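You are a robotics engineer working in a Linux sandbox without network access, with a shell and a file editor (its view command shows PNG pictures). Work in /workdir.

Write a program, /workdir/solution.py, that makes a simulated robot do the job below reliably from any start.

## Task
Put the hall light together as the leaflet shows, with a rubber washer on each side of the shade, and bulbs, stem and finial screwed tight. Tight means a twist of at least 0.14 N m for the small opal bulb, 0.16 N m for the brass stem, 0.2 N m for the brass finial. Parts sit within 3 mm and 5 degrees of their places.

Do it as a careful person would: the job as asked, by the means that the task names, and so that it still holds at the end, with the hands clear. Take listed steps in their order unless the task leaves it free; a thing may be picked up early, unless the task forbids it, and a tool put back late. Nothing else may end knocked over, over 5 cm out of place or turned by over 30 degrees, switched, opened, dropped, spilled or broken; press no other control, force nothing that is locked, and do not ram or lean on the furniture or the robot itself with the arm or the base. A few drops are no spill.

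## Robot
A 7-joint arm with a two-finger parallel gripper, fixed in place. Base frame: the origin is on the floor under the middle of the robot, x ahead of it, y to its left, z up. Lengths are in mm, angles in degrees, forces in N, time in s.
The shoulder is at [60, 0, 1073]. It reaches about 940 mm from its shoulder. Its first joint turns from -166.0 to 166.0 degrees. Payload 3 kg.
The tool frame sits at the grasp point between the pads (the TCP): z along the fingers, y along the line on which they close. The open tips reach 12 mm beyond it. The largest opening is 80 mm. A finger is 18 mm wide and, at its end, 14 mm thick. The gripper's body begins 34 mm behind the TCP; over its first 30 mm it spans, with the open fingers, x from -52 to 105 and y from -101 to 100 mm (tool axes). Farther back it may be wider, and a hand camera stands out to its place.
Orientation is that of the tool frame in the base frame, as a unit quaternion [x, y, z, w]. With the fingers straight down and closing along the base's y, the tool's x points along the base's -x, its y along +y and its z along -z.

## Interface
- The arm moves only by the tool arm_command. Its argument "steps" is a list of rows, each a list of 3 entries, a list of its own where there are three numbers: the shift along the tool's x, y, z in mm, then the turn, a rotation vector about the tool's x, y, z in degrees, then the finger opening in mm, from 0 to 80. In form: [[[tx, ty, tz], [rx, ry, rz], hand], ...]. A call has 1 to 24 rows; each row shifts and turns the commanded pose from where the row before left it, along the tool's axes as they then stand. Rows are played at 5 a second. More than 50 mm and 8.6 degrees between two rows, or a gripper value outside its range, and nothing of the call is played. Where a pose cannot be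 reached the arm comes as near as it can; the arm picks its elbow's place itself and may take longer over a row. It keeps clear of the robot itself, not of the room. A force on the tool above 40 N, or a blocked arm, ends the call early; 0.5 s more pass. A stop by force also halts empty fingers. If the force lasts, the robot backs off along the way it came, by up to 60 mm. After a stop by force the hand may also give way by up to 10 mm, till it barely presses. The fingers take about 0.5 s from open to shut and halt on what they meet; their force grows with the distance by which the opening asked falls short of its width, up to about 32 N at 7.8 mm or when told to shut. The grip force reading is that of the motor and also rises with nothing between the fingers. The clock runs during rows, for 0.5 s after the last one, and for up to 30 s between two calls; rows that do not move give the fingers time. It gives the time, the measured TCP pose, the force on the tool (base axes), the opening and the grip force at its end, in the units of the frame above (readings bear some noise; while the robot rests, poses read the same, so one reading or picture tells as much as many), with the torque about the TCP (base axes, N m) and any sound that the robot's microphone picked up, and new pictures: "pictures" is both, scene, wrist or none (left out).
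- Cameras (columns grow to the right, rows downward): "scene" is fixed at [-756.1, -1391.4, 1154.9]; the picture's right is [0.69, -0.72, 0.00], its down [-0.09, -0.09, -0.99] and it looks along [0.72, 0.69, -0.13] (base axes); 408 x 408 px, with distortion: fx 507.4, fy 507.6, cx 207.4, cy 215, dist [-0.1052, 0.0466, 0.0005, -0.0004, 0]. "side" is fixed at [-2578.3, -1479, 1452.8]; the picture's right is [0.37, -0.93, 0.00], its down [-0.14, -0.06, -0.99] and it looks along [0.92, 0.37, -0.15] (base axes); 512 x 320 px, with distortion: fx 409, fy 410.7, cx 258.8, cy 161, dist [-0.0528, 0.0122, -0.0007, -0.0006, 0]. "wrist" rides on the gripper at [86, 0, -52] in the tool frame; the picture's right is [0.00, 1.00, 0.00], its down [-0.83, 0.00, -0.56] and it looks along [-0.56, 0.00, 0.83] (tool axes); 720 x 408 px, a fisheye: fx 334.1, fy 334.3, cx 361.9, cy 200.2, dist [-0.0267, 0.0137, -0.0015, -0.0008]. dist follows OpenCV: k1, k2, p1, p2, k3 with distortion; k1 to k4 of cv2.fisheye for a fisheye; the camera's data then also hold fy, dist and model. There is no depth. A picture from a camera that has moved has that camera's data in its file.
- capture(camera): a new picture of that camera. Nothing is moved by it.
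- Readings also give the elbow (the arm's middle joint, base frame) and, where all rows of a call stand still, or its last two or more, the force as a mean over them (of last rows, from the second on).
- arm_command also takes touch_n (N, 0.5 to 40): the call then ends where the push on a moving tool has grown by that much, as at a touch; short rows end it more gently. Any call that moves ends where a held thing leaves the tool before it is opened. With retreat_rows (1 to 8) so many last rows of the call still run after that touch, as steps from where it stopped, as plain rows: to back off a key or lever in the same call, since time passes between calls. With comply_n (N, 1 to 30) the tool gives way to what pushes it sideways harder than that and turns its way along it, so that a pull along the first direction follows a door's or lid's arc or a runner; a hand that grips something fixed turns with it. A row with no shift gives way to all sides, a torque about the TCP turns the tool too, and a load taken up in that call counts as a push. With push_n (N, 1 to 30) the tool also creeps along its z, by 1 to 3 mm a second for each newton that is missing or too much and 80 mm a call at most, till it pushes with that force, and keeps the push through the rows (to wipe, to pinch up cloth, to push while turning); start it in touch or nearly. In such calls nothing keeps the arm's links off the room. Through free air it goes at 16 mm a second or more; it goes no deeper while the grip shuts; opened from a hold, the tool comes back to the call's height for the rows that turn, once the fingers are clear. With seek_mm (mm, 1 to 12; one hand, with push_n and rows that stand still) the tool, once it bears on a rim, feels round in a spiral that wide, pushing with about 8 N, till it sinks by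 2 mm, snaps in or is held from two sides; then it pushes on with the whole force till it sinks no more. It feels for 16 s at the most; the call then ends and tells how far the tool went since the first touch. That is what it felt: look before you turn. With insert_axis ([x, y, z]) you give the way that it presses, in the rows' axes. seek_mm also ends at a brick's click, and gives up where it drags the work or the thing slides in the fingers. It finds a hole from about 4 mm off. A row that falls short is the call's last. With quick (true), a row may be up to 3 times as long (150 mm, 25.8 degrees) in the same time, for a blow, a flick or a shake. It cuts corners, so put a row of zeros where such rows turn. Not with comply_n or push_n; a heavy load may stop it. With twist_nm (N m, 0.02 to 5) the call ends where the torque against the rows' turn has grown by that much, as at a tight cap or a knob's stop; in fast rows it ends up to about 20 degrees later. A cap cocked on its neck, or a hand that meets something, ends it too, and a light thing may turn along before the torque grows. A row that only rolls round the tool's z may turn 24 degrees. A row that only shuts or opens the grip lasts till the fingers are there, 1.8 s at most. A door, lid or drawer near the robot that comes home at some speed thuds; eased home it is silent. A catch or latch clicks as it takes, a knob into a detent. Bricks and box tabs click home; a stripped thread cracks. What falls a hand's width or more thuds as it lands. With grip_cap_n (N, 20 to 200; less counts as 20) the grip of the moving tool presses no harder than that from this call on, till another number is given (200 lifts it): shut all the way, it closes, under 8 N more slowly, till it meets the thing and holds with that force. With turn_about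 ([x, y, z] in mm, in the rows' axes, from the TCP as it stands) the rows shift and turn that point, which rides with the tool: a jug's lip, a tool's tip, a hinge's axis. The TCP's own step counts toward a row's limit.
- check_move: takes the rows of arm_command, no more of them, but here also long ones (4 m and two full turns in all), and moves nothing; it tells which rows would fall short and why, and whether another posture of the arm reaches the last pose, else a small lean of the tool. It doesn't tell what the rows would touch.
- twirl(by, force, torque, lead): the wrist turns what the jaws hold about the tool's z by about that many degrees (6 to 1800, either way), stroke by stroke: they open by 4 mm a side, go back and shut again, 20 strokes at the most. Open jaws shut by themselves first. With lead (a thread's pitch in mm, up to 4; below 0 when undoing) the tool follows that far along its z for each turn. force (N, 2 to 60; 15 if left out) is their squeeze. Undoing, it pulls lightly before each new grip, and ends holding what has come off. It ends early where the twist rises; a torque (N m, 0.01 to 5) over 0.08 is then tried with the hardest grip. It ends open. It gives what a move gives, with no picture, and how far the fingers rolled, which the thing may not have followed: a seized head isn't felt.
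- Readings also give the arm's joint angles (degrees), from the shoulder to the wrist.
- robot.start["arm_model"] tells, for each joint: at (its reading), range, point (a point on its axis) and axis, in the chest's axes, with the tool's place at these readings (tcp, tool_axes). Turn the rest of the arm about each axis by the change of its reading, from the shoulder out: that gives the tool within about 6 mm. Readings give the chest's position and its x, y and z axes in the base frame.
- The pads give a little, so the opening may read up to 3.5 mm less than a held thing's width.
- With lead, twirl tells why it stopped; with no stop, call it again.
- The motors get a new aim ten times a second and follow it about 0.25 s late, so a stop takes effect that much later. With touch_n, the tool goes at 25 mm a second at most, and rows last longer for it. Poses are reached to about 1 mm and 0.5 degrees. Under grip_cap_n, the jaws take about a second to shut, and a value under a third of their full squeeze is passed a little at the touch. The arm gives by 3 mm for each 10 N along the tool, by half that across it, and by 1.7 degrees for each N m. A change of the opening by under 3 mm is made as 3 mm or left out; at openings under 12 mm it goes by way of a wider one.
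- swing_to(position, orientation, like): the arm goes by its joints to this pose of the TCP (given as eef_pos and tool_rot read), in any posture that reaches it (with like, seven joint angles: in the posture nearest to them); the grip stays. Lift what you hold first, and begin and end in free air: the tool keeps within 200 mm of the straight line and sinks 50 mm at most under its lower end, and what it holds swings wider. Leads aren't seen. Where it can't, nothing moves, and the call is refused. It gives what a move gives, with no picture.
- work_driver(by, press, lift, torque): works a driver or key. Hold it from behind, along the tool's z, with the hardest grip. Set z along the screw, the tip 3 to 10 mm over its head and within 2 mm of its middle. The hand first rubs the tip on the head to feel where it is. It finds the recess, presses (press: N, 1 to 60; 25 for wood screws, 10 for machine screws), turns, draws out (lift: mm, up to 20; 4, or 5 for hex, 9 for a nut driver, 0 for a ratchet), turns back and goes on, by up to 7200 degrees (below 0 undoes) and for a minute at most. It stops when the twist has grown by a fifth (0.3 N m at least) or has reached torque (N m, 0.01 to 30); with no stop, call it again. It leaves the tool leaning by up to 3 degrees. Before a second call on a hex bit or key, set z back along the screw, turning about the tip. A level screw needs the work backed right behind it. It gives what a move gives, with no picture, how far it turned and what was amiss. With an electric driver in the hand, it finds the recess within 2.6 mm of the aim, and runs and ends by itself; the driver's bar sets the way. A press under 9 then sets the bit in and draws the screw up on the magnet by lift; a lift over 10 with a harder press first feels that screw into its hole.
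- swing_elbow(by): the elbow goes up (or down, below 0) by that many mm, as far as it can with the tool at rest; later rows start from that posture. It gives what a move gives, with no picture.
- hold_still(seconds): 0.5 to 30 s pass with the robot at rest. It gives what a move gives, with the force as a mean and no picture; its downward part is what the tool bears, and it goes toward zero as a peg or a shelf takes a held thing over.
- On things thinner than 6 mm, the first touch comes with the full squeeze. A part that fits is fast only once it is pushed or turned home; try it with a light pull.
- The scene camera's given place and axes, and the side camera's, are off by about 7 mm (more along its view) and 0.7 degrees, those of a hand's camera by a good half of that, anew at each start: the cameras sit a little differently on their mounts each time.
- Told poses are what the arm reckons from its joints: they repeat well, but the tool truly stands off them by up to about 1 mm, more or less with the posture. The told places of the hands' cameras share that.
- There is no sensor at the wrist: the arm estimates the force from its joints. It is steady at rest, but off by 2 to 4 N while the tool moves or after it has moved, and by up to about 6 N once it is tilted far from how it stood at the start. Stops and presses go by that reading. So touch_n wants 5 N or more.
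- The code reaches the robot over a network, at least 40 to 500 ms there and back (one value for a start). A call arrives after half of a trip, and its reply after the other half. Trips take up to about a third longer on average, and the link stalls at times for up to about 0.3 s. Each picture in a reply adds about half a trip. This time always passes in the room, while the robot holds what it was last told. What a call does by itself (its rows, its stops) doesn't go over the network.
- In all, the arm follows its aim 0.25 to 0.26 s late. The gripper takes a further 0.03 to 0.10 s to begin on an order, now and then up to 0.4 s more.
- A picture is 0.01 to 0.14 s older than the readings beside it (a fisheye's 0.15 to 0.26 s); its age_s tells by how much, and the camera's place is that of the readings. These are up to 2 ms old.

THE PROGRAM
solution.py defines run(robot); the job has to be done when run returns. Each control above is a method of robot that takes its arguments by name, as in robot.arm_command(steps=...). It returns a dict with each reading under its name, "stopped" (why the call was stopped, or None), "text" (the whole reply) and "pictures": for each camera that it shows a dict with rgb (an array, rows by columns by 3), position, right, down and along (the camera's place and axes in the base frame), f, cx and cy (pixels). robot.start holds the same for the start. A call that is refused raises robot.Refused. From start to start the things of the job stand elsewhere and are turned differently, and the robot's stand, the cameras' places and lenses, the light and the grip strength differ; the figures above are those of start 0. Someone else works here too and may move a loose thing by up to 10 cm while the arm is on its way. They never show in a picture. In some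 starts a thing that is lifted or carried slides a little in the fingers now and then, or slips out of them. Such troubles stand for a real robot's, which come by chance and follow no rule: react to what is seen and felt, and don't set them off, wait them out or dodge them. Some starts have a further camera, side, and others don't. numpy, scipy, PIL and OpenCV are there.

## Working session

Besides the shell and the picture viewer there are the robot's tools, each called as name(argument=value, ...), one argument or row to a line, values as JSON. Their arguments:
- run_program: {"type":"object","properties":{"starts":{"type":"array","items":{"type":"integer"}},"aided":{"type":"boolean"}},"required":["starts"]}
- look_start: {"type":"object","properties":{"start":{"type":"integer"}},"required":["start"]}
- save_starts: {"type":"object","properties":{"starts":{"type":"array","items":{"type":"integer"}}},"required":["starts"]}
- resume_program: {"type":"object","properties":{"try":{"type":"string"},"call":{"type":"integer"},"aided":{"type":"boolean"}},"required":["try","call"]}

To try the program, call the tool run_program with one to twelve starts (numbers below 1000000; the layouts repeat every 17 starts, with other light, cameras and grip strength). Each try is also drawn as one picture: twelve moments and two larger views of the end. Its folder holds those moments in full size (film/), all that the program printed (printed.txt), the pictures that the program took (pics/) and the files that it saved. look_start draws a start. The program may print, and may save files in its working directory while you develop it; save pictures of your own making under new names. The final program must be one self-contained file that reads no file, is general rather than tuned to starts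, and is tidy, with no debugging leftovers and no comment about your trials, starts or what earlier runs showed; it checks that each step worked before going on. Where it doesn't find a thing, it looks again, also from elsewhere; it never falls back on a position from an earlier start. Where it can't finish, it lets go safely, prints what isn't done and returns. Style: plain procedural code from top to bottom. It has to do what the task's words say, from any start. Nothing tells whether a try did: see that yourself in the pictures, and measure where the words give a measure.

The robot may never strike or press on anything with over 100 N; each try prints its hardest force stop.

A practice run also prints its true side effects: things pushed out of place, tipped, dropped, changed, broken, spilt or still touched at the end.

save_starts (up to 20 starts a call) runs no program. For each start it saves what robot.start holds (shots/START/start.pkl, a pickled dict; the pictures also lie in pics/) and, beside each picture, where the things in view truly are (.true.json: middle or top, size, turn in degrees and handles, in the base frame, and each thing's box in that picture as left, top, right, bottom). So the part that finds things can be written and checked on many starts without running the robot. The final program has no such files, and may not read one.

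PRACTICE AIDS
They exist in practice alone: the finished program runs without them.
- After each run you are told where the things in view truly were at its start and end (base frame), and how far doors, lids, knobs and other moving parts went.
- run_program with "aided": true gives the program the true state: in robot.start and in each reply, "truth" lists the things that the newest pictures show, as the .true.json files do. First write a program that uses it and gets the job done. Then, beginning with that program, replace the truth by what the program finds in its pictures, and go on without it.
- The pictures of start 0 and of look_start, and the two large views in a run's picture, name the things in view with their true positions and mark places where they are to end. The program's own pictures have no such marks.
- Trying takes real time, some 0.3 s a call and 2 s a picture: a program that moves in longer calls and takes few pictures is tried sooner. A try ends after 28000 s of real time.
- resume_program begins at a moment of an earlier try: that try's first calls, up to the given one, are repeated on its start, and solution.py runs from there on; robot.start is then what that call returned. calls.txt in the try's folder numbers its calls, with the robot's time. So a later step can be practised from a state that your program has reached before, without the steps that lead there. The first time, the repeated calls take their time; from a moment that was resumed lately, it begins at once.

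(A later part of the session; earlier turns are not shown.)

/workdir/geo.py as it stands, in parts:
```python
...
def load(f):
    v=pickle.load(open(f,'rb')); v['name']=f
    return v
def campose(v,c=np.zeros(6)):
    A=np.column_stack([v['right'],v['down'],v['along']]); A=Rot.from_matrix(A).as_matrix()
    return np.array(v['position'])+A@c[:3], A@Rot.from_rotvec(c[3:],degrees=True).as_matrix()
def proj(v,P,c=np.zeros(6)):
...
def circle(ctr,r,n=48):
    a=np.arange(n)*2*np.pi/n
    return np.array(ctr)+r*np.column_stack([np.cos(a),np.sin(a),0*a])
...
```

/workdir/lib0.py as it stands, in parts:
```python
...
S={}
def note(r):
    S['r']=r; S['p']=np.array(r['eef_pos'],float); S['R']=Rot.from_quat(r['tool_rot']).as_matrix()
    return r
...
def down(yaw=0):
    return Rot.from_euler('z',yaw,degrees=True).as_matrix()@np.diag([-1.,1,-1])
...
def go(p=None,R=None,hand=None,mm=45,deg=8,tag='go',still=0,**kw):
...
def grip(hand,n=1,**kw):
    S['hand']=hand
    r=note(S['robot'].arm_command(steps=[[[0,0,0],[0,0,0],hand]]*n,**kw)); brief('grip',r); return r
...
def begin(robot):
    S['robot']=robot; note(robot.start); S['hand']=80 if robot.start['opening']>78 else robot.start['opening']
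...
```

```bash
mkdir -p /workdir/src; cd /workdir; cat > src/10_base.py <<'E'
"""Assemble the hall light: bulbs, stem, washer, shade, washer, trim disc, finial.

All parts are bodies of revolution. A pose is a pair (foot, axis): the middle of the end that
finally points down, and the unit vector from there along the part. Lengths are in mm.
"""
from types import SimpleNamespace

import cv2
import numpy as np
from scipy.optimize import least_squares
from scipy.spatial.transform import Rotation

UP = np.array([0.0, 0.0, 1.0])

# Outlines as (radius, height) from the foot, the colour class, and the height at which to grip.
PARTS = {
    "bulb": dict(colour="white", grip=56.5, width=47, profile=[
        (0, 0), (5, 0), (12.4, 3.5), (12.4, 20), (13, 21), (14.2, 27), (17.2, 34), (21, 42), (23, 49),
        (23.5, 56), (22, 64), (17.5, 72), (9.5, 78), (0, 80)]),
    "stem": dict(colour="brass", grip=103, width=30, profile=[
        (0, 0), (3.8, 0), (4.8, 1.2), (4.8, 96), (15, 96), (15, 110), (4.8, 110), (4.8, 140.5), (3.5, 142),
        (0, 142)]),
    "washer": dict(colour="black", grip=2, width=32, profile=[(0, 0), (16, 0), (16, 4), (0, 4)]),
    "shade": dict(colour="white", grip=110, width=56, profile=[
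        (0, 0), (95, 0), (95, 40), (80, 48), (80, 82), (52, 90), (52, 100), (28, 104), (28, 118), (0, 118)]),
    "disc": dict(colour="brass", grip=3.5, width=44, profile=[
        (0, 0), (22, 0), (22, 7), (15, 9.7), (6, 11), (0, 11)]),
    "finial": dict(colour="brass", grip=7, width=27, profile=[
        (0, 0), (13.3, 0), (13.3, 14), (10, 16), (5, 19), (5, 21), (7.5, 25), (5, 29.5), (0, 32)]),
}

# The hand camera in the tool frame; the columns are its right, down and viewing directions.
CAMERA_AT = np.array([86.5, 0.0, -52.0])
CAMERA_AXES = np.array([[0, -0.8268, -0.5625], [1, 0, 0], [0, -0.5625, 0.8268]])

job = SimpleNamespace(mount=np.zeros(6))


# ---------------------------------------------------------------- geometry

def unit(v):
    v = np.asarray(v, float)
    return v / (np.linalg.norm(v, axis=-1, keepdims=True) + 1e-12)


def turn(rotvec):
    return Rotation.from_rotvec(rotvec, degrees=True).as_matrix()


def heading(azimuth, elevation=0.0):
    a, e = np.broadcast_arrays(np.radians(azimuth), np.radians(elevation))
    return np.stack([np.cos(a) * np.cos(e), np.sin(a) * np.cos(e), np.sin(e)], -1)


def azimuth_of(v):
    return np.degrees(np.arctan2(v[1], v[0]))


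def angle_between(a, b):
    return np.degrees(np.arccos(np.clip(np.sum(unit(a) * unit(b), -1), -1, 1)))


def frame(z, x):
    """Axes with the given z, and with x as near to the given one as can be."""
    z = unit(z)
    x = unit(x - z * (z @ x))
    return np.column_stack([x, np.cross(z, x), z])


def frame_about(axis):
    return frame(axis, np.eye(3)[np.argmin(np.abs(axis))])


def radius_at(kind, height):
    r, h = np.array(PARTS[kind]["profile"], float).T
    return np.interp(height, h + 1e-4 * np.arange(len(h)), r, left=-1, right=-1)
E
cat > src/20_vision.py <<'E'


# ---------------------------------------------------------------- pictures

def aim_view(view, mount):
    """Put the camera where it really is: its told place plus the error of its mount."""
    view["eye"] = view["told_eye"] + view["told_axes"] @ mount[:3]
    view["axes"] = view["told_axes"] @ turn(mount[3:])


def project(view, points):
    q = (points - view["eye"]) @ view["axes"]
    r = np.hypot(q[..., 0], q[..., 1]) + 1e-9
    t = np.minimum(np.arctan2(r, q[..., 2]), 1.45)
    k = view["dist"]
    scale = t * (1 + t ** 2 * (k[0] + t ** 2 * (k[1] + t ** 2 * (k[2] + t ** 2 * k[3])))) / r
    return np.stack([view["cx"] + view["f"] * scale * q[..., 0], view["cy"] + view["fy"] * scale * q[..., 1]], -1)


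def sample(image, pixels):
    flat = pixels.reshape(-1, 2).astype(np.float32)
    padded = np.concatenate([flat, np.zeros((-len(flat) % 512, 2), np.float32)]).reshape(-1, 512, 2)
    values = cv2.remap(image, padded, None, cv2.INTER_LINEAR).reshape((-1,) + image.shape[2:])
    return values[:len(flat)].reshape(pixels.shape[:-1] + image.shape[2:])


def box_corners(x, y, z):
    return np.array([(a, b, c) for a in x for b in y for c in z], float)


def clear_mask(view, opening):
    """1 where the picture shows the room rather than the hand or the lens's dark rim."""
    mask = np.zeros(view["rgb"].shape[:2], np.uint8)
    cv2.circle(mask, (int(view["cx"]), int(view["cy"])), int(1.05 * view["f"]), 1, -1)
    mask[:2] = mask[-2:] = 0
    for side in (-1, 1):
        def box(x, y, z):
            return box_corners(x, side * (opening / 2 + np.array(y)), z)
        pad = box((-10, 10), (-1, 15), (-10, 13))
        link = np.vstack([box((-10, 10), (2, 15), (-8,)), box((-12, 12), (8, 31), (-25, -40))])
        body = box_corners((-20, 25), (side * 20, side * 100), (-33, -40))
        for solid in (pad, link, body):
            pixels = project(view, view["tcp"] + solid @ view["rot"].T)
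            cv2.fillConvexPoly(mask, cv2.convexHull(pixels.astype(np.int32)), 0)
    return mask.astype(np.float32)


def make_view(picture, tcp, rot, opening):
    view = {key: picture[key] for key in ("f", "fy", "cx", "cy", "dist")}
    axes = np.column_stack([picture[key] for key in ("right", "down", "along")])
    view.update(told_eye=np.array(picture["position"], float), told_axes=Rotation.from_matrix(axes).as_matrix(),
                tcp=tcp, rot=rot, rgb=cv2.GaussianBlur(picture["rgb"].astype(np.float32), (0, 0), 0.6))
    aim_view(view, job.mount)
    view["clear"] = clear_mask(view, opening)
    classify(view)
    return view


def ramp(x, zero, one):
    return np.clip((x - zero) / (one - zero), 0, 1).astype(np.float32)


def classify(view):
    """Sort pixels by warmth (yellow over blue), which shadows hardly change."""
    red, green, blue = np.moveaxis(view["rgb"] + 4, 2, 0)
    warmth = np.log((red + green) / 2 / blue)
    light = (red + green + blue) / 3
    clear = view["clear"] > 0
    woody = clear & (warmth > 0.22) & (warmth < 0.65) & (light > 70)
    bluish = clear & (warmth > -0.55) & (warmth < -0.15) & (light > 60)
    wood = np.median(warmth[woody]) if woody.sum() > 3000 else 0.4
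    bench = np.median(warmth[bluish]) if bluish.sum() > 3000 else wood - 0.68
    level = np.median(light[woody]) if woody.sum() > 3000 else 160
    grey = wood - 0.5 * (wood - bench)
    neutral = ramp(warmth, wood - 0.08, grey + 0.08) * ramp(warmth, bench + 0.08, grey - 0.14)
    view["white"] = neutral * ramp(light, 0.3 * level, 0.5 * level)
    view["black"] = ramp(warmth, wood - 0.08, grey + 0.05) * ramp(light, 0.6 * level, 0.45 * level)
    view["brass"] = ramp(warmth, wood + 0.15, wood + 0.45)
    view["wood"] = ramp(np.abs(warmth - wood), 0.22, 0.12)
    view["bench"] = ramp(np.abs(warmth - bench), 0.2, 0.1)
    view["dark"] = (1.5 * np.log(255 / light)).astype(np.float32)


# ---------------------------------------------------------------- fitting outlines to pictures

def outline(kind, pose, view):
    """Points on a part's outline as the view sees it, with their outward normals."""
    foot, axis = pose
    profile = np.array(PARTS[kind]["profile"], float)
    axes = frame(axis, view["eye"] - foot + 1e-6)
    eye = (view["eye"] - foot) @ axes
    gap = max(0.6, 2.5 * np.linalg.norm(eye) / view["f"])
    sides = np.diff(profile, axis=0)
    facing = unit(sides[:, ::-1] * [1, -1])
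    points, normals = [], []

    def around(radial, axial, phi):
        return np.column_stack(np.broadcast_arrays(radial * np.cos(phi), radial * np.sin(phi), axial))

    for i, ((r, h), (nr, nh)) in enumerate(zip(profile, facing)):
        lean = nr * r + nh * (h - eye[2])
        if abs(lean) < abs(nr) * eye[0]:
            count = max(1, int(np.linalg.norm(sides[i]) / gap))
            along = profile[i] + np.outer((np.arange(count) + 0.5) / count, sides[i])
            for phi in np.arccos(lean / (nr * eye[0])) * np.array([[1.0], [-1.0]]):
                points.append(around(along[:, 0], along[:, 1], phi))
                normals.append(np.repeat(around(nr, nh, phi), count, 0))
        if i:
            phi = np.arange(0, 2 * np.pi, gap / r)
            ring, one, two = around(r, h, phi), around(*facing[i - 1], phi), around(nr, nh, phi)
            a, b = np.sum(one * (ring - eye), 1), np.sum(two * (ring - eye), 1)
            points.append(ring[a * b < 0])
            normals.append(unit(np.abs(b)[:, None] * one + np.abs(a)[:, None] * two)[a * b < 0])
    points, normals = np.vstack(points), np.vstack(normals)
    reach = np.linspace(-1, 1, 90)[:, None, None] * min(profile[-1, 1] + 2 * profile[:, 0].max(), 130)
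    rays = points + 0.4 * normals + reach * unit(points - eye)
    outer = ~(np.hypot(rays[..., 0], rays[..., 1]) < radius_at(kind, rays[..., 2])).any(0)
    return foot + points[outer] @ axes.T, normals[outer] @ axes.T


def rim(centre, radius, view, axis=UP):
    """Points on a circle, with the normals that point outward in the picture."""
    axes = frame_about(axis)
    radial = heading(np.arange(0, 360, 7.5)) @ axes.T
    points = centre + radius * radial
    normals = unit(np.cross(np.cross(axis, radial), points - view["eye"]))
    return points, normals * np.sign(np.sum(normals * radial, 1))[:, None]


def find_edges(view, points, normals, colour, reach):
    """Search along the normals for where the colour ends: (spots, weights, in view, mm per pixel)."""
    size = np.linalg.norm(points - view["eye"], axis=1) / view["f"]
    steps = np.arange(-reach - 2, reach + 2.1, 0.5)
    pixels = project(view, points[:, None] + normals[:, None] * (size[:, None] * steps)[..., None])
    share, rgb, clear = (sample(view[key], pixels) for key in (colour, "rgb", "clear"))
    drop = np.clip(share[:, :-8] - share[:, 8:], 0, 1) * (clear[:, :-8] * clear[:, 8:] > 0.9)
    slope = np.linalg.norm(rgb[:, 3:-5] - rgb[:, 5:-3], axis=2)
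    steps = steps[4:-4]
    score = drop * slope * np.exp(-0.5 * (steps / reach) ** 2)
    rows, best = np.arange(len(points)), np.clip(score.argmax(1), 1, len(steps) - 2)
    a, b, c = (score[rows, best + k] for k in (-1, 0, 1))
    shift = steps[best] + 0.25 * np.clip((c - a) / np.maximum(2 * b - a - c, 1e-6), -1, 1)
    weights = ramp(drop[rows, best], 0.1, 0.5) * (b >= np.maximum(a, c))
    return points + normals * (size * shift)[:, None], weights, clear[:, clear.shape[1] // 2] > 0.9, size


def fit_part(kind, pose, views, slack=(8.0, 8.0, 8.0), lean=20.0, reaches=(10, 7, 5, 3, 2.5, 2)):
    """Move a pose until the part's outline lies on the pictures' edges.

    slack (mm, along the base axes) and lean (degrees) say how far the given pose may be off.
    Returns the pose and the share of the outline in view that found an edge.
    """
    part = PARTS[kind]
    middle0, axis0 = pose[0] + part["grip"] * pose[1], pose[1]
    middle, axis, quality = middle0, axis0, 0.0
    for reach in reaches:
        across = frame_about(axis)[:, :2]
        rows, misses, weights, seen = [], [], [], 0
        for view in views:
            points, normals = outline(kind, (middle - part["grip"] * axis, axis), view)
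            spots, weight, visible, size = find_edges(view, points, normals, part["colour"], reach)
            lever = np.radians(np.cross(points - middle, normals) @ across)
            rows.append(np.column_stack([normals / size[:, None], lever / size[:, None], np.ones(len(size))]))
            misses.append(np.sum((spots - points) * normals, 1) / size)
            weights.append(weight * visible)
            seen += visible.sum()
        rows, misses, weights = np.vstack(rows), np.concatenate(misses), np.concatenate(weights)
        if seen < 20:
            return pose, 0.0
        stiffness = 3.0 / np.array([*slack, lean, lean, 0.15]) ** 2
        back = np.concatenate([middle0 - middle, np.degrees(np.cross(axis, axis0) @ across), [0]])
        step = np.zeros(6)
        for _ in range(6):
            trust = weights / (1 + ((misses - rows @ step) / (0.35 * reach)) ** 2) ** 2
            step = np.linalg.solve((rows.T * trust) @ rows + np.diag(stiffness),
                                   (rows.T * trust) @ misses + stiffness * back)
        middle, axis = middle + step[:3], turn(across @ step[3:5]) @ axis
        quality = np.sum(weights * (np.abs(misses - rows @ step) < 1.3)) / seen
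    return (middle - part["grip"] * axis, axis), quality
E
cat > dev.py <<'E'
import glob,pickle,sys,time
exec(''.join(open(f).read() for f in sorted(glob.glob('/workdir/src/[1-8]*.py'))))
np.set_printoptions(suppress=True,precision=2,linewidth=170)
def loadv(f,opening=None):
    p=pickle.load(open(f,'rb')); v=make_view(p,p['tcp'],p['R'],p.get('opening',80) if opening is None else opening); v['name']=f; v['truth']=p.get('truth'); return v
def draw(v,items,scale=2,crop=None):
    im=cv2.resize(v['rgb'].clip(0,255).astype(np.uint8),None,fx=scale,fy=scale,interpolation=cv2.INTER_CUBIC)
    m=cv2.resize(v['clear'],None,fx=scale,fy=scale).astype(np.uint8); im[cv2.morphologyEx(m,cv2.MORPH_GRADIENT,np.ones((2,2)))>0]=(0,255,255)
    allp=[]
    for it in items:
        P=outline(it[0],it[1],v)[0] if isinstance(it[0],str) else it
        uv=(project(v,P)+.5)*scale-.5; allp.append(uv)
        for u in uv: cv2.circle(im,(int(round(u[0])),int(round(u[1]))),1,(255,0,0),-1)
    if crop:
        c=np.vstack(allp); c=((c.min(0)+c.max(0))/2).astype(int); im=cv2.getRectSubPix(im,crop,(float(c[0]),float(c[1])))
    return im
def save(ims,cols,out='/workdir/v/a.png'):
    h=max(i.shape[0] for i in ims); w=max(i.shape[1] for i in ims); M=np.zeros(((len(ims)+cols-1)//cols*h,cols*w,3),np.uint8)
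    for k,i in enumerate(ims): M[k//cols*h:k//cols*h+i.shape[0],k%cols*w:k%cols*w+i.shape[1]]=i
    cv2.imwrite(out,M[:,:,::-1])
E
cat > t1.py <<'E'
from dev import *
job.mount=np.load('cal4.npy')
vs=[loadv(f) for f in sorted(glob.glob('runs/004_start4/c*.pkl'))+[f'runs/003_start4/{n}.pkl' for n in ('parts0','parts1','parts2','shade0','shade1','pan0','pan1')]]
ax=unit([-12.4,-55.7,13]); ax2=unit([-.74,-.63,.225])
T=[('bulb',(np.array([366.2,323.2,775])-56.5*ax,ax),[2,5,6,8,9,10,13,15,21]),('bulb',(np.array([466,567,775])-56.5*ax2,ax2),[7,8,10,11,12,14,19]),('stem',(np.array([432.8,454.4,757.5]),unit([15.9,-138.8,13])),[0,1,2,5,6,8,9,10,13,15,21]),('finial',(np.array([564,551,752.]),UP),[7,9,11,12,19,20]),('disc',(np.array([610,495,760.]),UP),[0,1,2,7,9,11,12,19,20]),('washer',(np.array([510,480,760.]),UP),[0,1,2,7,9,12,19]),('shade',(np.array([518,-67,752.]),UP),[17,18,22,23,0])]
ims=[]
for kind,pose,idx in T:
    t=time.time(); pose,q=fit_part(kind,pose,[vs[i] for i in idx],reaches=(14,10,7,5,3,2.5,2)); L=PARTS[kind]['profile'][-1][1]
    print(kind,pose[0],pose[1],'mid',pose[0]+pose[1]*L/2,'tilt',angle_between(pose[1],UP).round(1),round(q,2),round(time.time()-t,2))
    H=[];E=[]
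    for i in idx:
        P,N=outline(kind,pose,vs[i]); s,w,vis,size=find_edges(vs[i],P,N,PARTS[kind]['colour'],4); ok=(w>.5)&vis
        H+=list(((P-pose[0])@pose[1])[ok]); E+=list(((s-P)*N).sum(1)[ok])
    H=np.array(H);E=np.array(E); st=max(L/20,1)
    print('   ',[(int(round(h)),round(float(np.median(E[abs(H-h)<=st/2])),1)) for h in np.arange(0,L+.1,st) if (abs(H-h)<=st/2).sum()>8])
    if kind!='shade': ims+=[draw(vs[i],[(kind,pose)],2,(480,300)) for i in idx[-3:-1]]
    else: save([draw(vs[i],[(kind,pose)],1.3) for i in idx[:4]],2,'v/b.png')
save(ims,4)
E
python3 t1.py
```

```text
bulb [382.39 376.6  763.14] [-0.31 -0.92  0.23] mid [369.86 339.76 772.35] tilt 76.7 0.65 0.16
    [(0, -0.9), (4, -0.3), (8, -0.0), (12, -0.0), (16, -0.1), (20, 0.3), (24, 0.5), (28, 0.4), (32, 0.3), (36, 0.3), (40, 0.1), (44, -0.1), (48, -0.0), (52, 0.3), (56, 0.1), (60, 0.3), (64, 0.2), (68, 0.6), (72, 0.4), (76, -0.2), (80, -0.2)]
bulb [504.33 605.64 764.45] [-0.69 -0.69  0.21] mid [476.86 577.85 772.99] tilt 77.7 0.83 0.11
    [(4, 0.1), (8, 0.2), (12, 0.2), (16, -0.0), (20, 0.4), (24, 0.6), (28, 0.6), (32, 0.3), (36, 0.3), (40, 0.1), (44, 0.0), (48, 0.2), (52, 0.3), (56, 0.2), (60, 0.3), (64, 0.2), (68, 0.5), (72, 0.2), (76, -0.5), (80, -0.7)]
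stem [433.49 454.2  756.64] [ 0.11 -0.99  0.1 ] mid [441.35 384.   763.79] tilt 84.2 0.76 0.15
    [(0, 0.1), (7, -0.0), (14, 0.1), (21, 0.2), (28, 0.2), (36, 0.1), (43, 0.1), (50, 0.1), (57, 0.3), (64, 0.4), (71, 0.3), (78, 0.3), (85, 0.4), (92, 0.3), (99, -0.2), (106, -1.0), (114, -0.1), (121, 0.0), (128, 0.1), (135, 0.1), (142, -0.3)]
finial [565.23 552.51 752.93] [-0.07 -0.08  0.99] mid [564.05 551.3  768.84] tilt 6.1 0.75 0.06
    [(0, -0.1), (2, 0.3), (3, 0.3), (5, 0.3), (6, 0.1), (8, 0.2), (10, 0.0), (11, 0.0), (13, -0.3), (14, -1.3), (26, -0.1), (27, -0.3), (29, -0.2)]
disc [610.63 495.7  759.56] [-0.01 -0.    1.  ] mid [610.59 495.68 765.06] tilt 0.5 0.93 0.06
    [(0, -0.1), (1, -0.2), (2, -0.3), (3, -0.3), (5, -0.3), (6, -0.2), (7, -0.1)]
washer [510.33 480.61 759.93] [0.05 0.01 1.  ] mid [510.43 480.63 761.93] tilt 3.0 0.98 0.04
    [(0, -0.1), (2, -0.1), (4, -0.2)]
shade [518.76 -66.55 760.04] [-0.01  0.    1.  ] mid [518.15 -66.32 819.03] tilt 0.6 0.79 0.12
    [(0, 0.5), (6, -0.4), (12, -0.4), (18, -0.4), (24, -0.3), (30, -0.3), (35, -0.3), (41, -0.3), (83, -0.3), (100, -0.2), (118, -0.6)]
```

View /workdir/v/a.png

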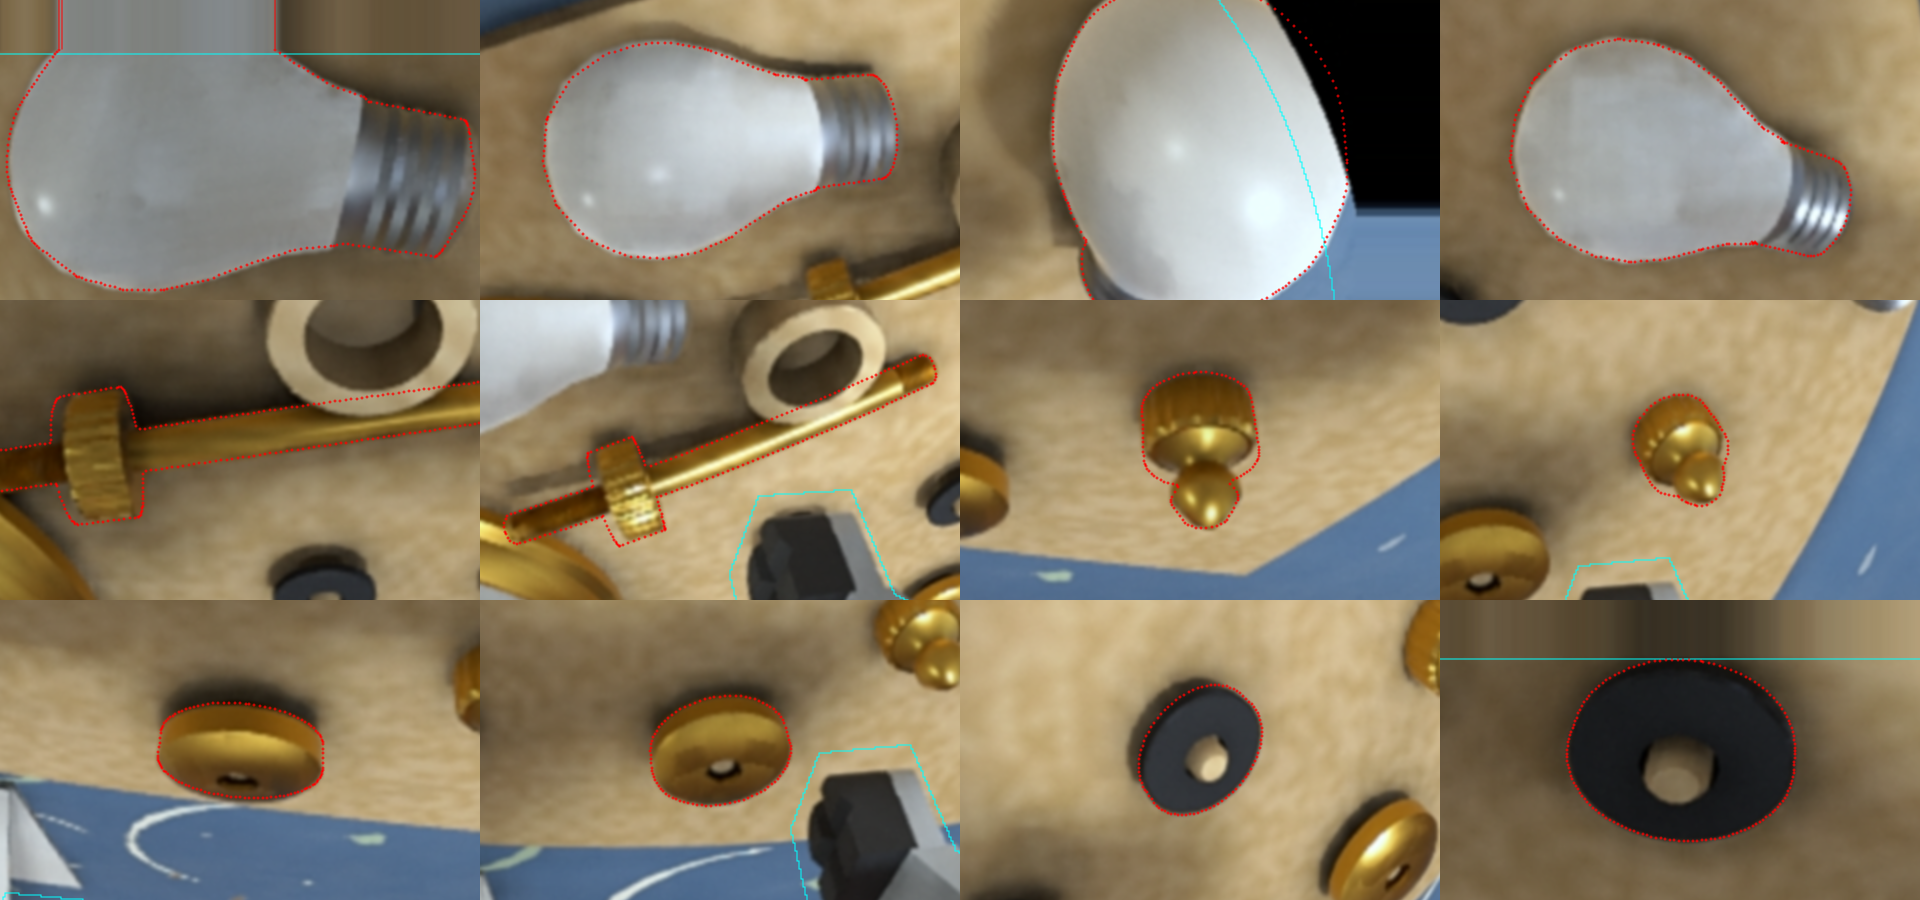

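View /workdir/v/b.png

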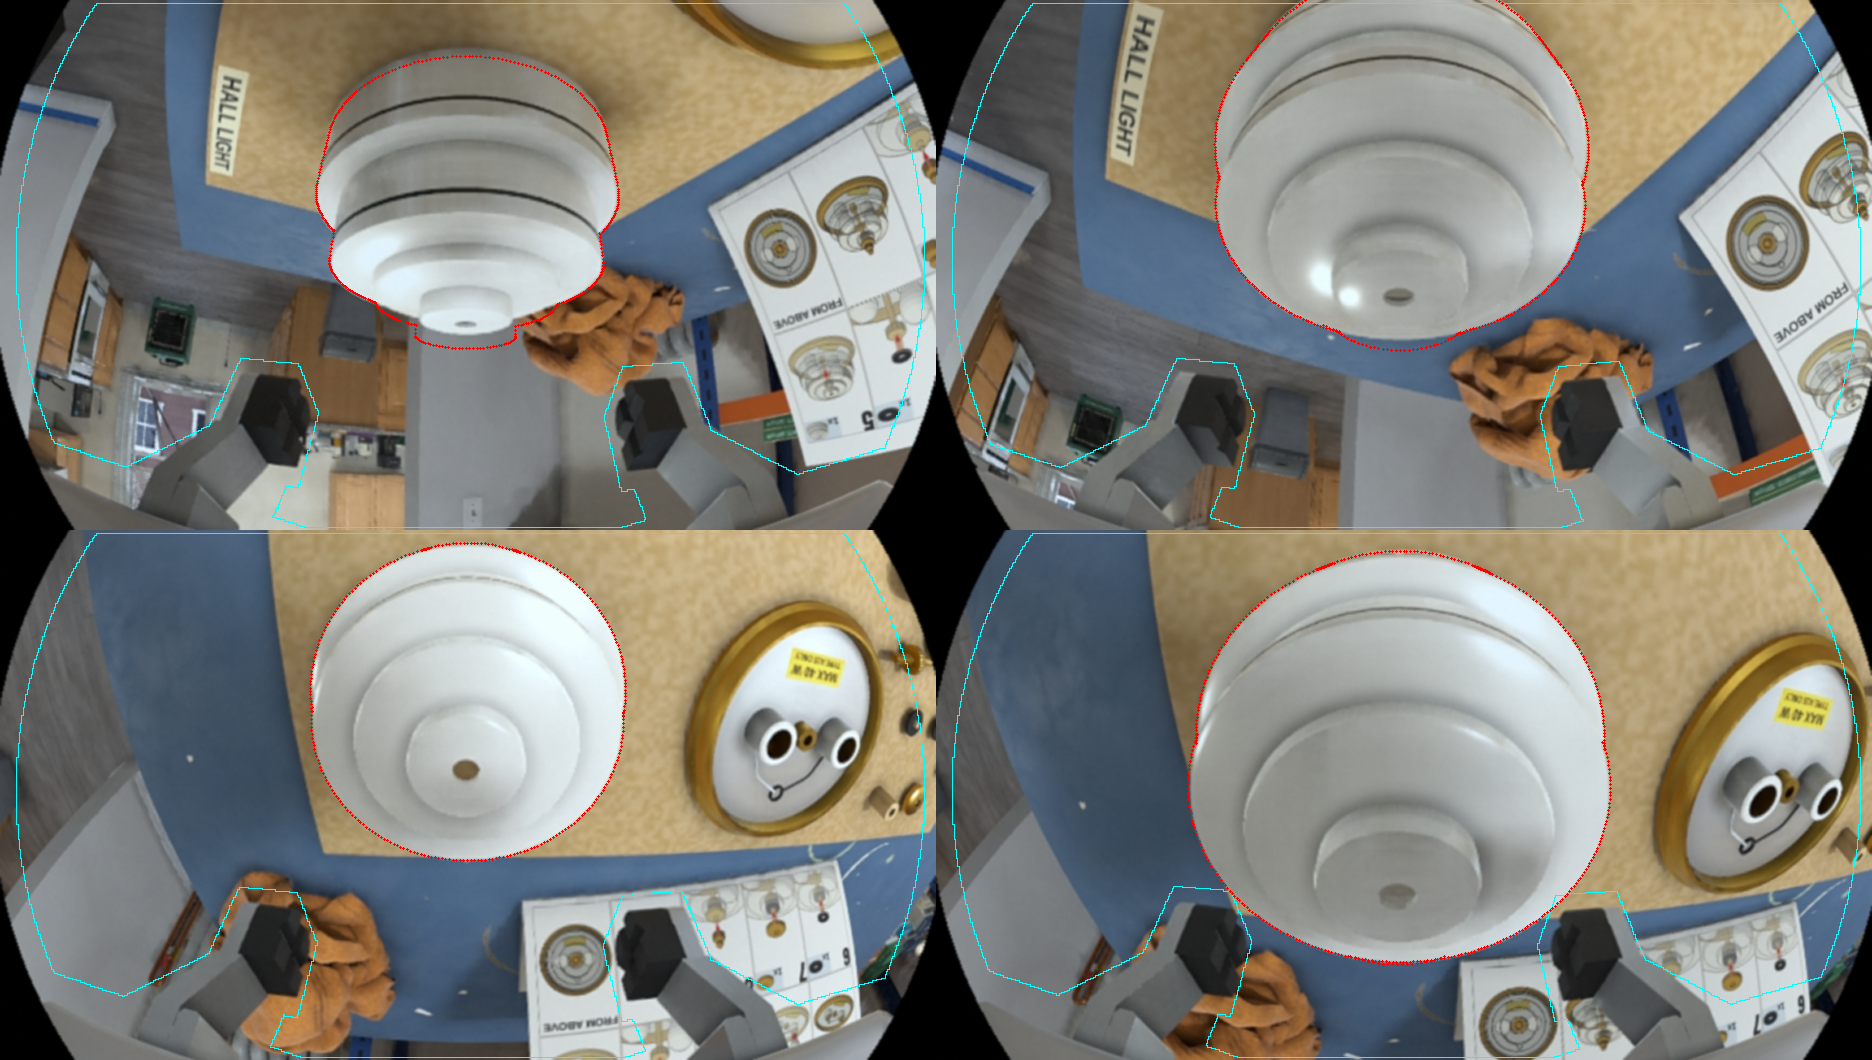

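```bash
cd /workdir; python3 - <<'E'
import re
s=open('src/10_base.py').read()
a=s.index('PARTS = {'); b=s.index('# The hand camera')
s=s[:a]+'''PARTS = {
    "bulb": dict(colour="white", grip=56, width=47, profile=[
        (0, 0), (5, 0), (12.3, 4.5), (12.3, 20), (13.2, 21), (14.4, 27), (17.3, 34), (20.8, 42), (23, 49),
        (23.5, 56), (22.2, 64), (17.6, 72), (9.3, 77.8), (0, 79.8)]),
    "stem": dict(colour="brass", grip=102, width=30, profile=[
        (0, 0), (3.8, 0), (4.9, 1.2), (4.9, 96), (14.8, 96), (14.8, 108), (4.9, 108), (4.9, 140.5), (3.5, 142),
        (0, 142)]),
    "washer": dict(colour="black", grip=2, width=32, profile=[(0, 0), (15.9, 0), (15.9, 4), (0, 4)]),
    "shade": dict(colour="white", grip=110, width=52, profile=[
        (0, 0), (94.7, 0), (94.7, 48), (80, 54), (80, 90), (54, 95), (54, 103), (26, 106), (26, 118), (0, 118)]),
    "disc": dict(colour="brass", grip=3.5, width=44, profile=[
        (0, 0), (21.8, 0), (21.8, 7), (15, 9.7), (6, 11), (0, 11)]),
    "finial": dict(colour="brass", grip=6, width=27, profile=[
        (0, 0), (13.3, 0), (13.3, 12), (9, 15.5), (5, 18), (5, 21), (7.3, 25), (4.8, 29.5), (0, 32)]),
}

'''+s[b:]
open('src/10_base.py','w').write(s)
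E
cat > t2.py <<'E'
from dev import *
job.mount=np.load('cal4.npy')
vs=[loadv(f) for f in ['runs/004_start4/c17.pkl','runs/004_start4/c18.pkl','runs/003_start4/shade0.pkl','runs/003_start4/shade1.pkl']]
pose,q=fit_part('shade',(np.array([518,-67,752.]),UP),vs); print(pose,q)
c=pose[0]+0; c[2]=752
ims=[draw(v,[rim(c+UP*h,r,v)[0] for r,h in [(26,118),(6,118),(26,106),(54,103),(95,30),(80,78)]],3,(800,560)) for v in vs]
v=loadv('runs/004_start4/c16.pkl'); v2=loadv('runs/004_start4/c00.pkl'); c=np.array([540.3,220.6,752])
ims+=[draw(u,[rim(c+UP*h,r,u)[0] for r,h in [(114,0),(114,8),(108,18),(100,20),(98,4),(10,22)]]+[rim(c+[0,45,34],19,u)[0],rim(c+[-130,190,16],21,u)[0],rim(c+[70,185,35],12,u)[0]],2)[0:560,300:1100] for u in (v,v2)]
save(ims,2)
E
python3 t2.py; python3 t1.py | grep -v '^   '
```

```text
(array([518.52, -66.5 , 752.16]), array([-0.01,  0.  ,  1.  ])) 0.9281970311376707
bulb [382.42 376.78 763.74] [-0.31 -0.92  0.22] mid [369.91 339.91 772.44] tilt 77.4 0.68 0.15
bulb [504.84 605.95 764.65] [-0.69 -0.69  0.21] mid [477.29 578.28 772.88] tilt 78.1 0.85 0.11
stem [433.52 454.62 756.38] [ 0.11 -0.99  0.1 ] mid [441.35 384.43 763.64] tilt 84.1 0.86 0.15
finial [565.06 552.33 752.75] [-0.05 -0.06  1.  ] mid [564.19 551.43 768.71] tilt 4.5 0.79 0.06
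disc [610.48 495.64 759.71] [-0.01 -0.01  1.  ] mid [610.41 495.59 765.21] tilt 0.9 0.93 0.06
washer [510.22 480.61 760.06] [0.05 0.01 1.  ] mid [510.31 480.63 762.06] tilt 2.7 0.98 0.04
shade [518.56 -66.51 752.12] [-0.01  0.    1.  ] mid [518.08 -66.24 811.12] tilt 0.5 0.93 0.12
```

```bash
cd /workdir; python3 t2.py >/dev/null
```

```text
(no output)
```

View /workdir/v/a.png

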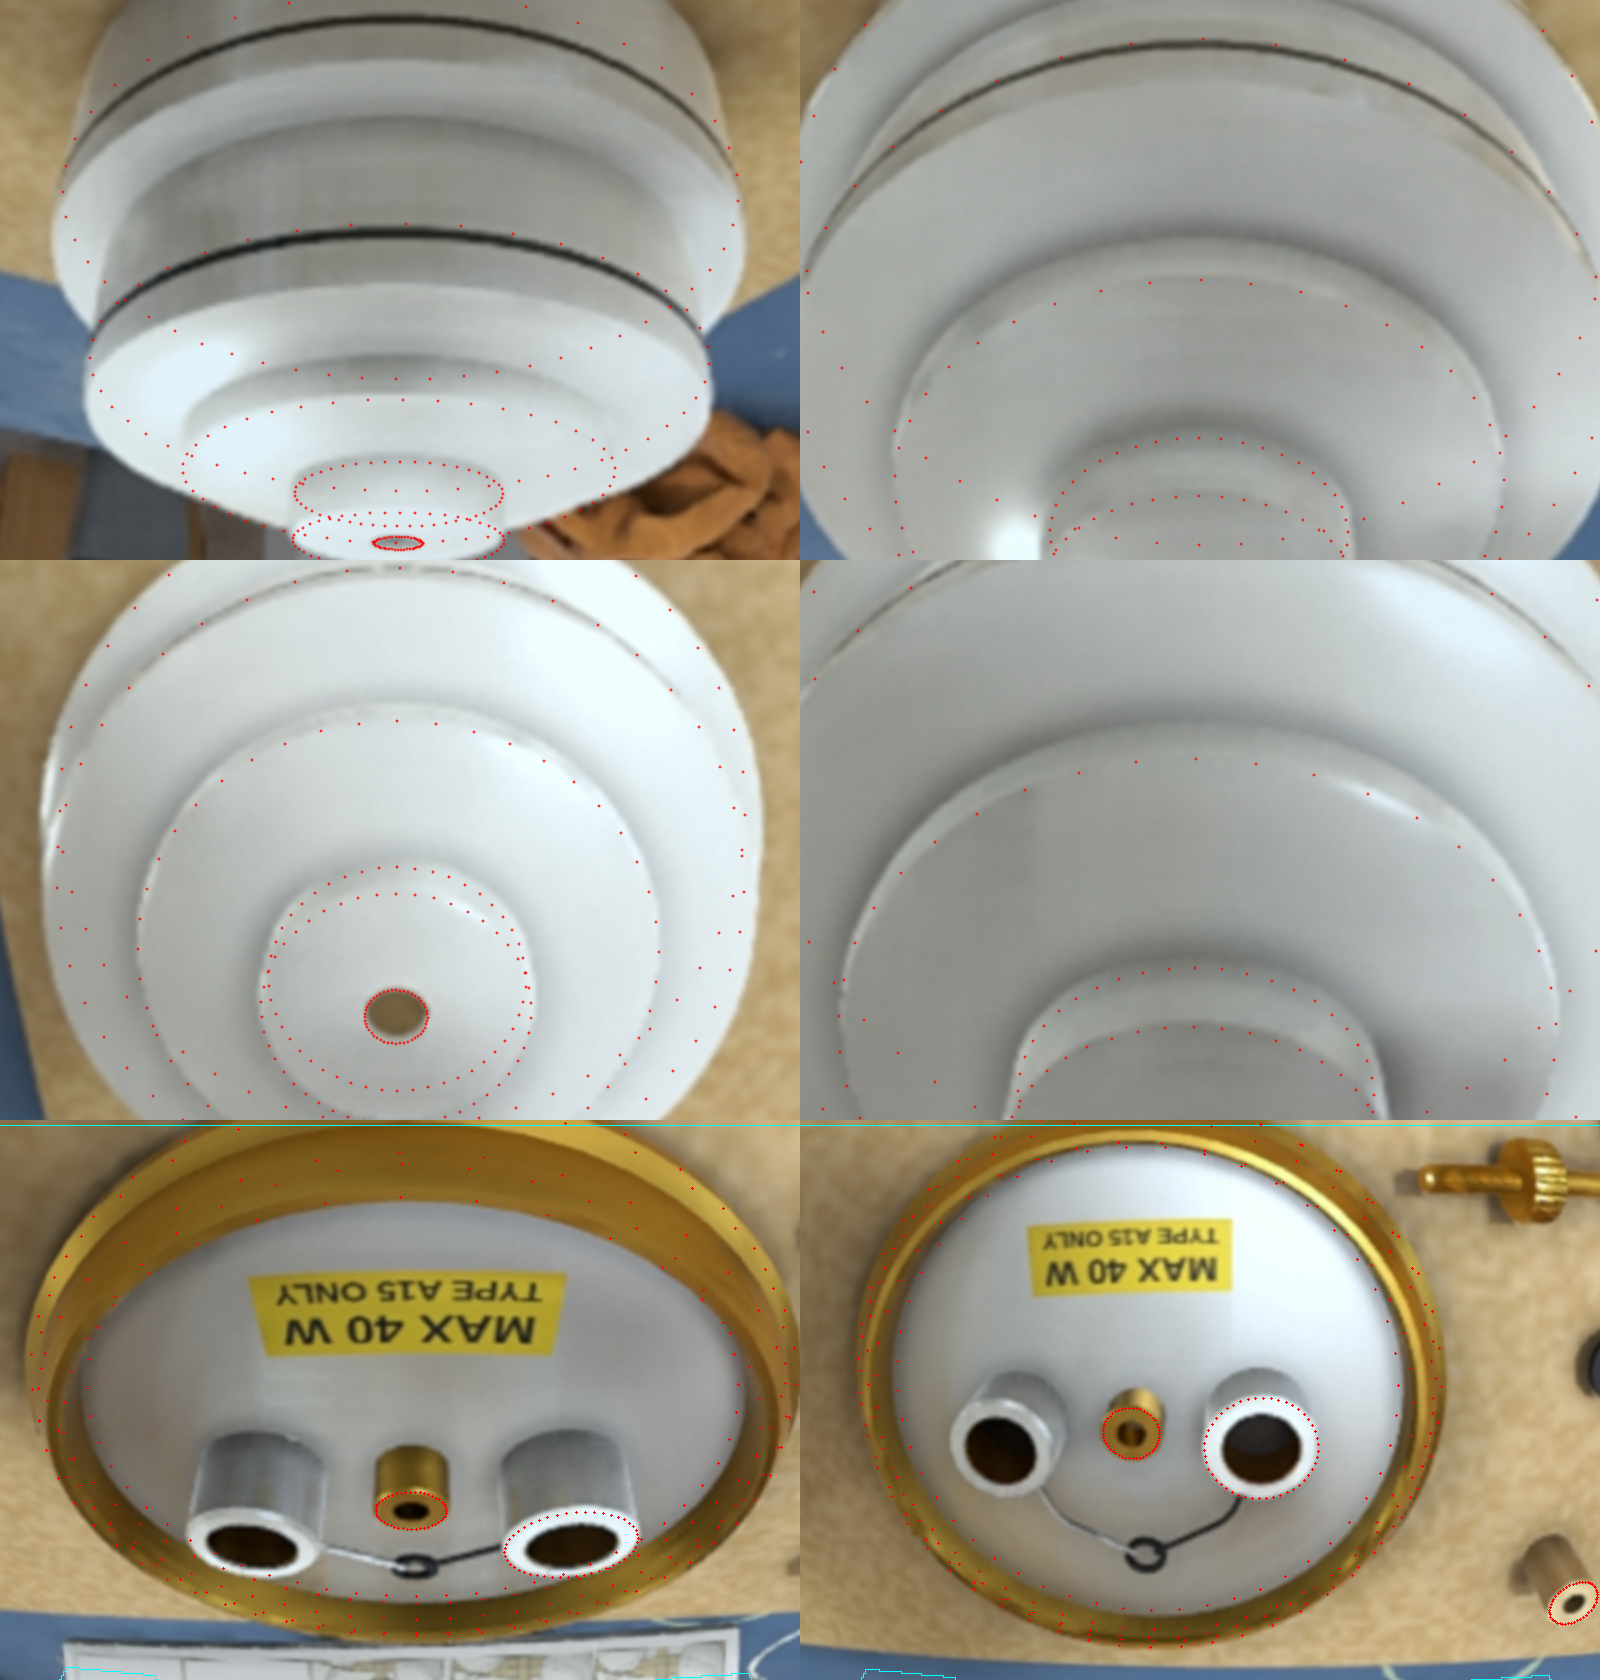

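```bash
cd /workdir; cat > m.py <<'E'
def run(robot):
    begin(robot)
    T=np.array([540,265,900.])
    def e(tag):
        print(tag,(S['p']-T).round(1),Rot.from_matrix(S['R']@down(30).T).as_rotvec(degrees=True).round(2),S['r']['time_s'],S['r']['wrist_force'])
    def rows(rs,tag,**kw):
        note(robot.arm_command(steps=[[list(map(float,S['R'].T@np.array(d))),[0,0,0],80] for d in rs],**kw)); e(tag)
    global brief
    brief=lambda *a:None
    go(T,down(30)); e('go')
    for i in range(3): rows([[0,0,0]]*2,'zero')
    for i in range(4): go(T,down(30)); e('again')
    for i in range(5): rows([[0.3,0,0]],'+.3x')
    for i in range(5): rows([[-0.3,0,0]],'-.3x')
    for i in range(4): rows([[0,0.5,0]],'+.5y')
    for i in range(4): rows([[0,-0.5,0]],'-.5y')
    for i in range(3): rows([[0,0,-10]],'-10z')
    for i in range(3): rows([[0,0,10]],'+10z')
    for i in range(3):
        go(T+[80,60*i,40],down(-20*i)); go(T,down(30),still=2); e('back')
        go(T,down(30)); e(' again')
    r=robot.swing_to(position=[500,400,950],orientation=Rot.from_matrix(down(200)).as_quat().tolist()); print(r['text'])
    r=robot.swing_elbow(by=100); print(r['text'])
    r=robot.hold_still(seconds=0.5); print(r['text'],list(r))
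E
cat lib0.py m.py > solution.py
```

```text
(no output)
```

run_program(
  starts=[4],
)

```text
start 4: the program ran to its end; ended at 49 s after 44 calls; force stops 0; side effects: none; picture: runs/006_start4/film.png
truly, at the start (base frame, mm): rubber shade washer middle [510.0, 410.0, 762.0], turned -90.0 degrees; stepped glass shade middle [518.0, -67.0, 811.0], turned -56.0 degrees; rubber shade washer middle [510.0, 480.0, 762.0], turned -90.0 degrees; brass trim disc middle [610.0, 495.0, 765.0], turned -90.0 degrees; small opal bulb middle [370.0, 340.0, 772.0], turned 113.0 degrees; small opal bulb middle [478.0, 578.0, 772.0], turned 87.0 degrees; brass stem middle [441.0, 384.0, 764.0], turned 165.0 degrees; brass finial middle [564.0, 551.0, 768.0], turned -109.0 degrees; hall light pan middle [540.0, 220.0, 769.0], turned -90.0 degrees; hall light board middle [510.0, 220.0, 763.0], turned -90.0 degrees
truly, at the end (base frame, mm): rubber shade washer middle [510.0, 410.0, 762.0], turned -90.0 degrees; stepped glass shade middle [518.0, -67.0, 811.0], turned -56.0 degrees; rubber shade washer middle [510.0, 480.0, 762.0], turned -90.0 degrees; brass trim disc middle [610.0, 495.0, 765.0], turned -90.0 degrees; small opal bulb middle [370.0, 340.0, 772.0], turned 113.0 degrees; small opal bulb middle [478.0, 578.0, 772.0], turned 87.0 degrees; brass stem middle [441.0, 384.0, 764.0], turned 165.0 degrees; brass finial middle [564.0, 551.0, 768.0], turned -109.0 degrees; hall light pan middle [540.0, 220.0, 769.0], turned -90.0 degrees; hall light board middle [510.0, 220.0, 763.0], turned -90.0 degrees; hall light leaflet middle [828.0, 205.0, 873.0], turned -86.0 degrees
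7, -1.2]
+.5y [0.3 0.9 0.3] [0.08 0.14 0.13] 18.2 [-0.2, -0.5, -1.2]
+.5y [0.2 2.5 0.1] [0.08 0.14 0.13] 19.0 [-0.7, -1.0, -1.7]
-.5y [0.2 2.4 0.1] [0.08 0.14 0.13] 19.8 [-0.7, -1.0, -1.8]
-.5y [0.5 0.9 0.1] [0.08 0.14 0.13] 20.6 [-0.1, 1.4, -0.7]
-.5y [0.4 1.  0.1] [0.08 0.14 0.13] 21.4 [-0.1, 1.5, -0.8]
-.5y [-0.5  0.3  0.2] [0.08 0.14 0.13] 22.2 [0.9, 2.2, -1.7]
-10z [ -0.4   0.5 -10.8] [0.08 0.14 0.13] 23.0 [-0.2, 0.3, 0.3]
-10z [ -0.1   0.5 -20.6] [0.08 0.14 0.13] 23.8 [0.0, 0.9, -0.7]
-10z [  0.    0.9 -30.7] [0.08 0.14 0.13] 24.6 [-0.5, -0.6, -0.2]
+10z [ -0.2   0.4 -20.2] [0.08 0.14 0.13] 25.4 [-0.9, 0.5, -2.4]
+10z [ -0.8   0.4 -11.1] [0.08 0.14 0.13] 26.1 [0.1, -0.2, -2.6]
+10z [-0.5  0.1 -0.9] [0.08 0.14 0.13] 26.9 [-0.4, -0.1, -2.7]
back [-0.6 -1.2 -0.1] [ 0.12 -0.44  0.27] 30.3 [0.0, 0.7, 0.9]
 again [0.3 0.9 0.2] [-0.15  0.55 -0.09] 31.1 [0.4, -0.9, 0.1]
back [-0.3 -0.3  0.7] [0.   0.   0.02] 35.5 [0.0, 1.6, -0.4]
 again [ 0.4  0.5 -0.6] [-0.03  0.11  0.02] 36.3 [0.1, 1.0, -0.3]
back [ 0.2 -0.6  0.3] [-0.25  0.05  0.38] 41.5 [0.4, 0.8, -1.0]
 again [ 0.6 -0.5  0.6] [ 0.2 -0.3 -0.2] 42.3 [0.1, 0.8, -1.8]
time_s: 46.3
eef_pos: [499.7, 399.8, 949.7]
tool_rot: [0.985, 0.174, 0.0, 0.001]
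wrist_force: [-0.1, 1.1, -2.6]
ft_torque: [-0.13, -0.02, -0.03]
opening: 80.0
grasp_force: 0.0
joint angles: [-8.5, 26.5, 54.4, 115.0, -27.4, 52.2, -139.6]
elbow: [252.0, 39.0, 1334.0]
chest position: [0.1, 0.1, 1073.2]
chest axes: [[1.0, 0.0, 0.0], [0.0, 1.0, 0.0], [0.0, 0.0, 1.0]]
time_s: 47.6
eef_pos: [499.7, 399.9, 950.1]
tool_rot: [0.985, 0.174, 0.0, 0.001]
wrist_force: [0.2, 0.3, -1.0]
ft_torque: [0.06, 0.14, -0.05]
opening: 80.0
grasp_force: 0.0
joint angles: [10.1, 19.1, 33.8, 115.9, -14.1, 49.0, -148.2]
elbow: [218.0, 75.1, 1348.9]
out of reach, approached as far as the arm can: row 1
chest position: [0.1, 0.1, 1073.2]
chest axes: [[1.0, 0.0, 0.0], [0.0, 1.0, 0.0], [0.0, 0.0, 1.0]]
time_s: 48.8
eef_pos: [499.7, 399.8, 949.8]
tool_rot: [0.985, 0.174, 0.0, 0.001]
wrist_force: [0.1, 0.4, -1.1]
mean force: [0.15, 0.43, -1.17]
ft_torque: [0.06, 0.12, -0.04]
opening: 80.0
grasp_force: 0.1
joint angles: [10.0, 19.2, 33.9, 115.9, -14.2, 49.0, -148.2]
elbow: [218.0, 75.1, 1348.9]
chest position: [0.1, 0.1, 1073.2]
chest axes: [[1.0, 0.0, 0.0], [0.0, 1.0, 0.0], [0.0, 0.0, 1.0]] ['stopped', 'text', 'time_s', 'eef_pos', 'tool_rot', 'wrist_force', 'mean force', 'ft_torque', 'opening', 'grasp_force', 'joint angles', 'elbow', 'chest position', 'chest axes', 'pictures']
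```

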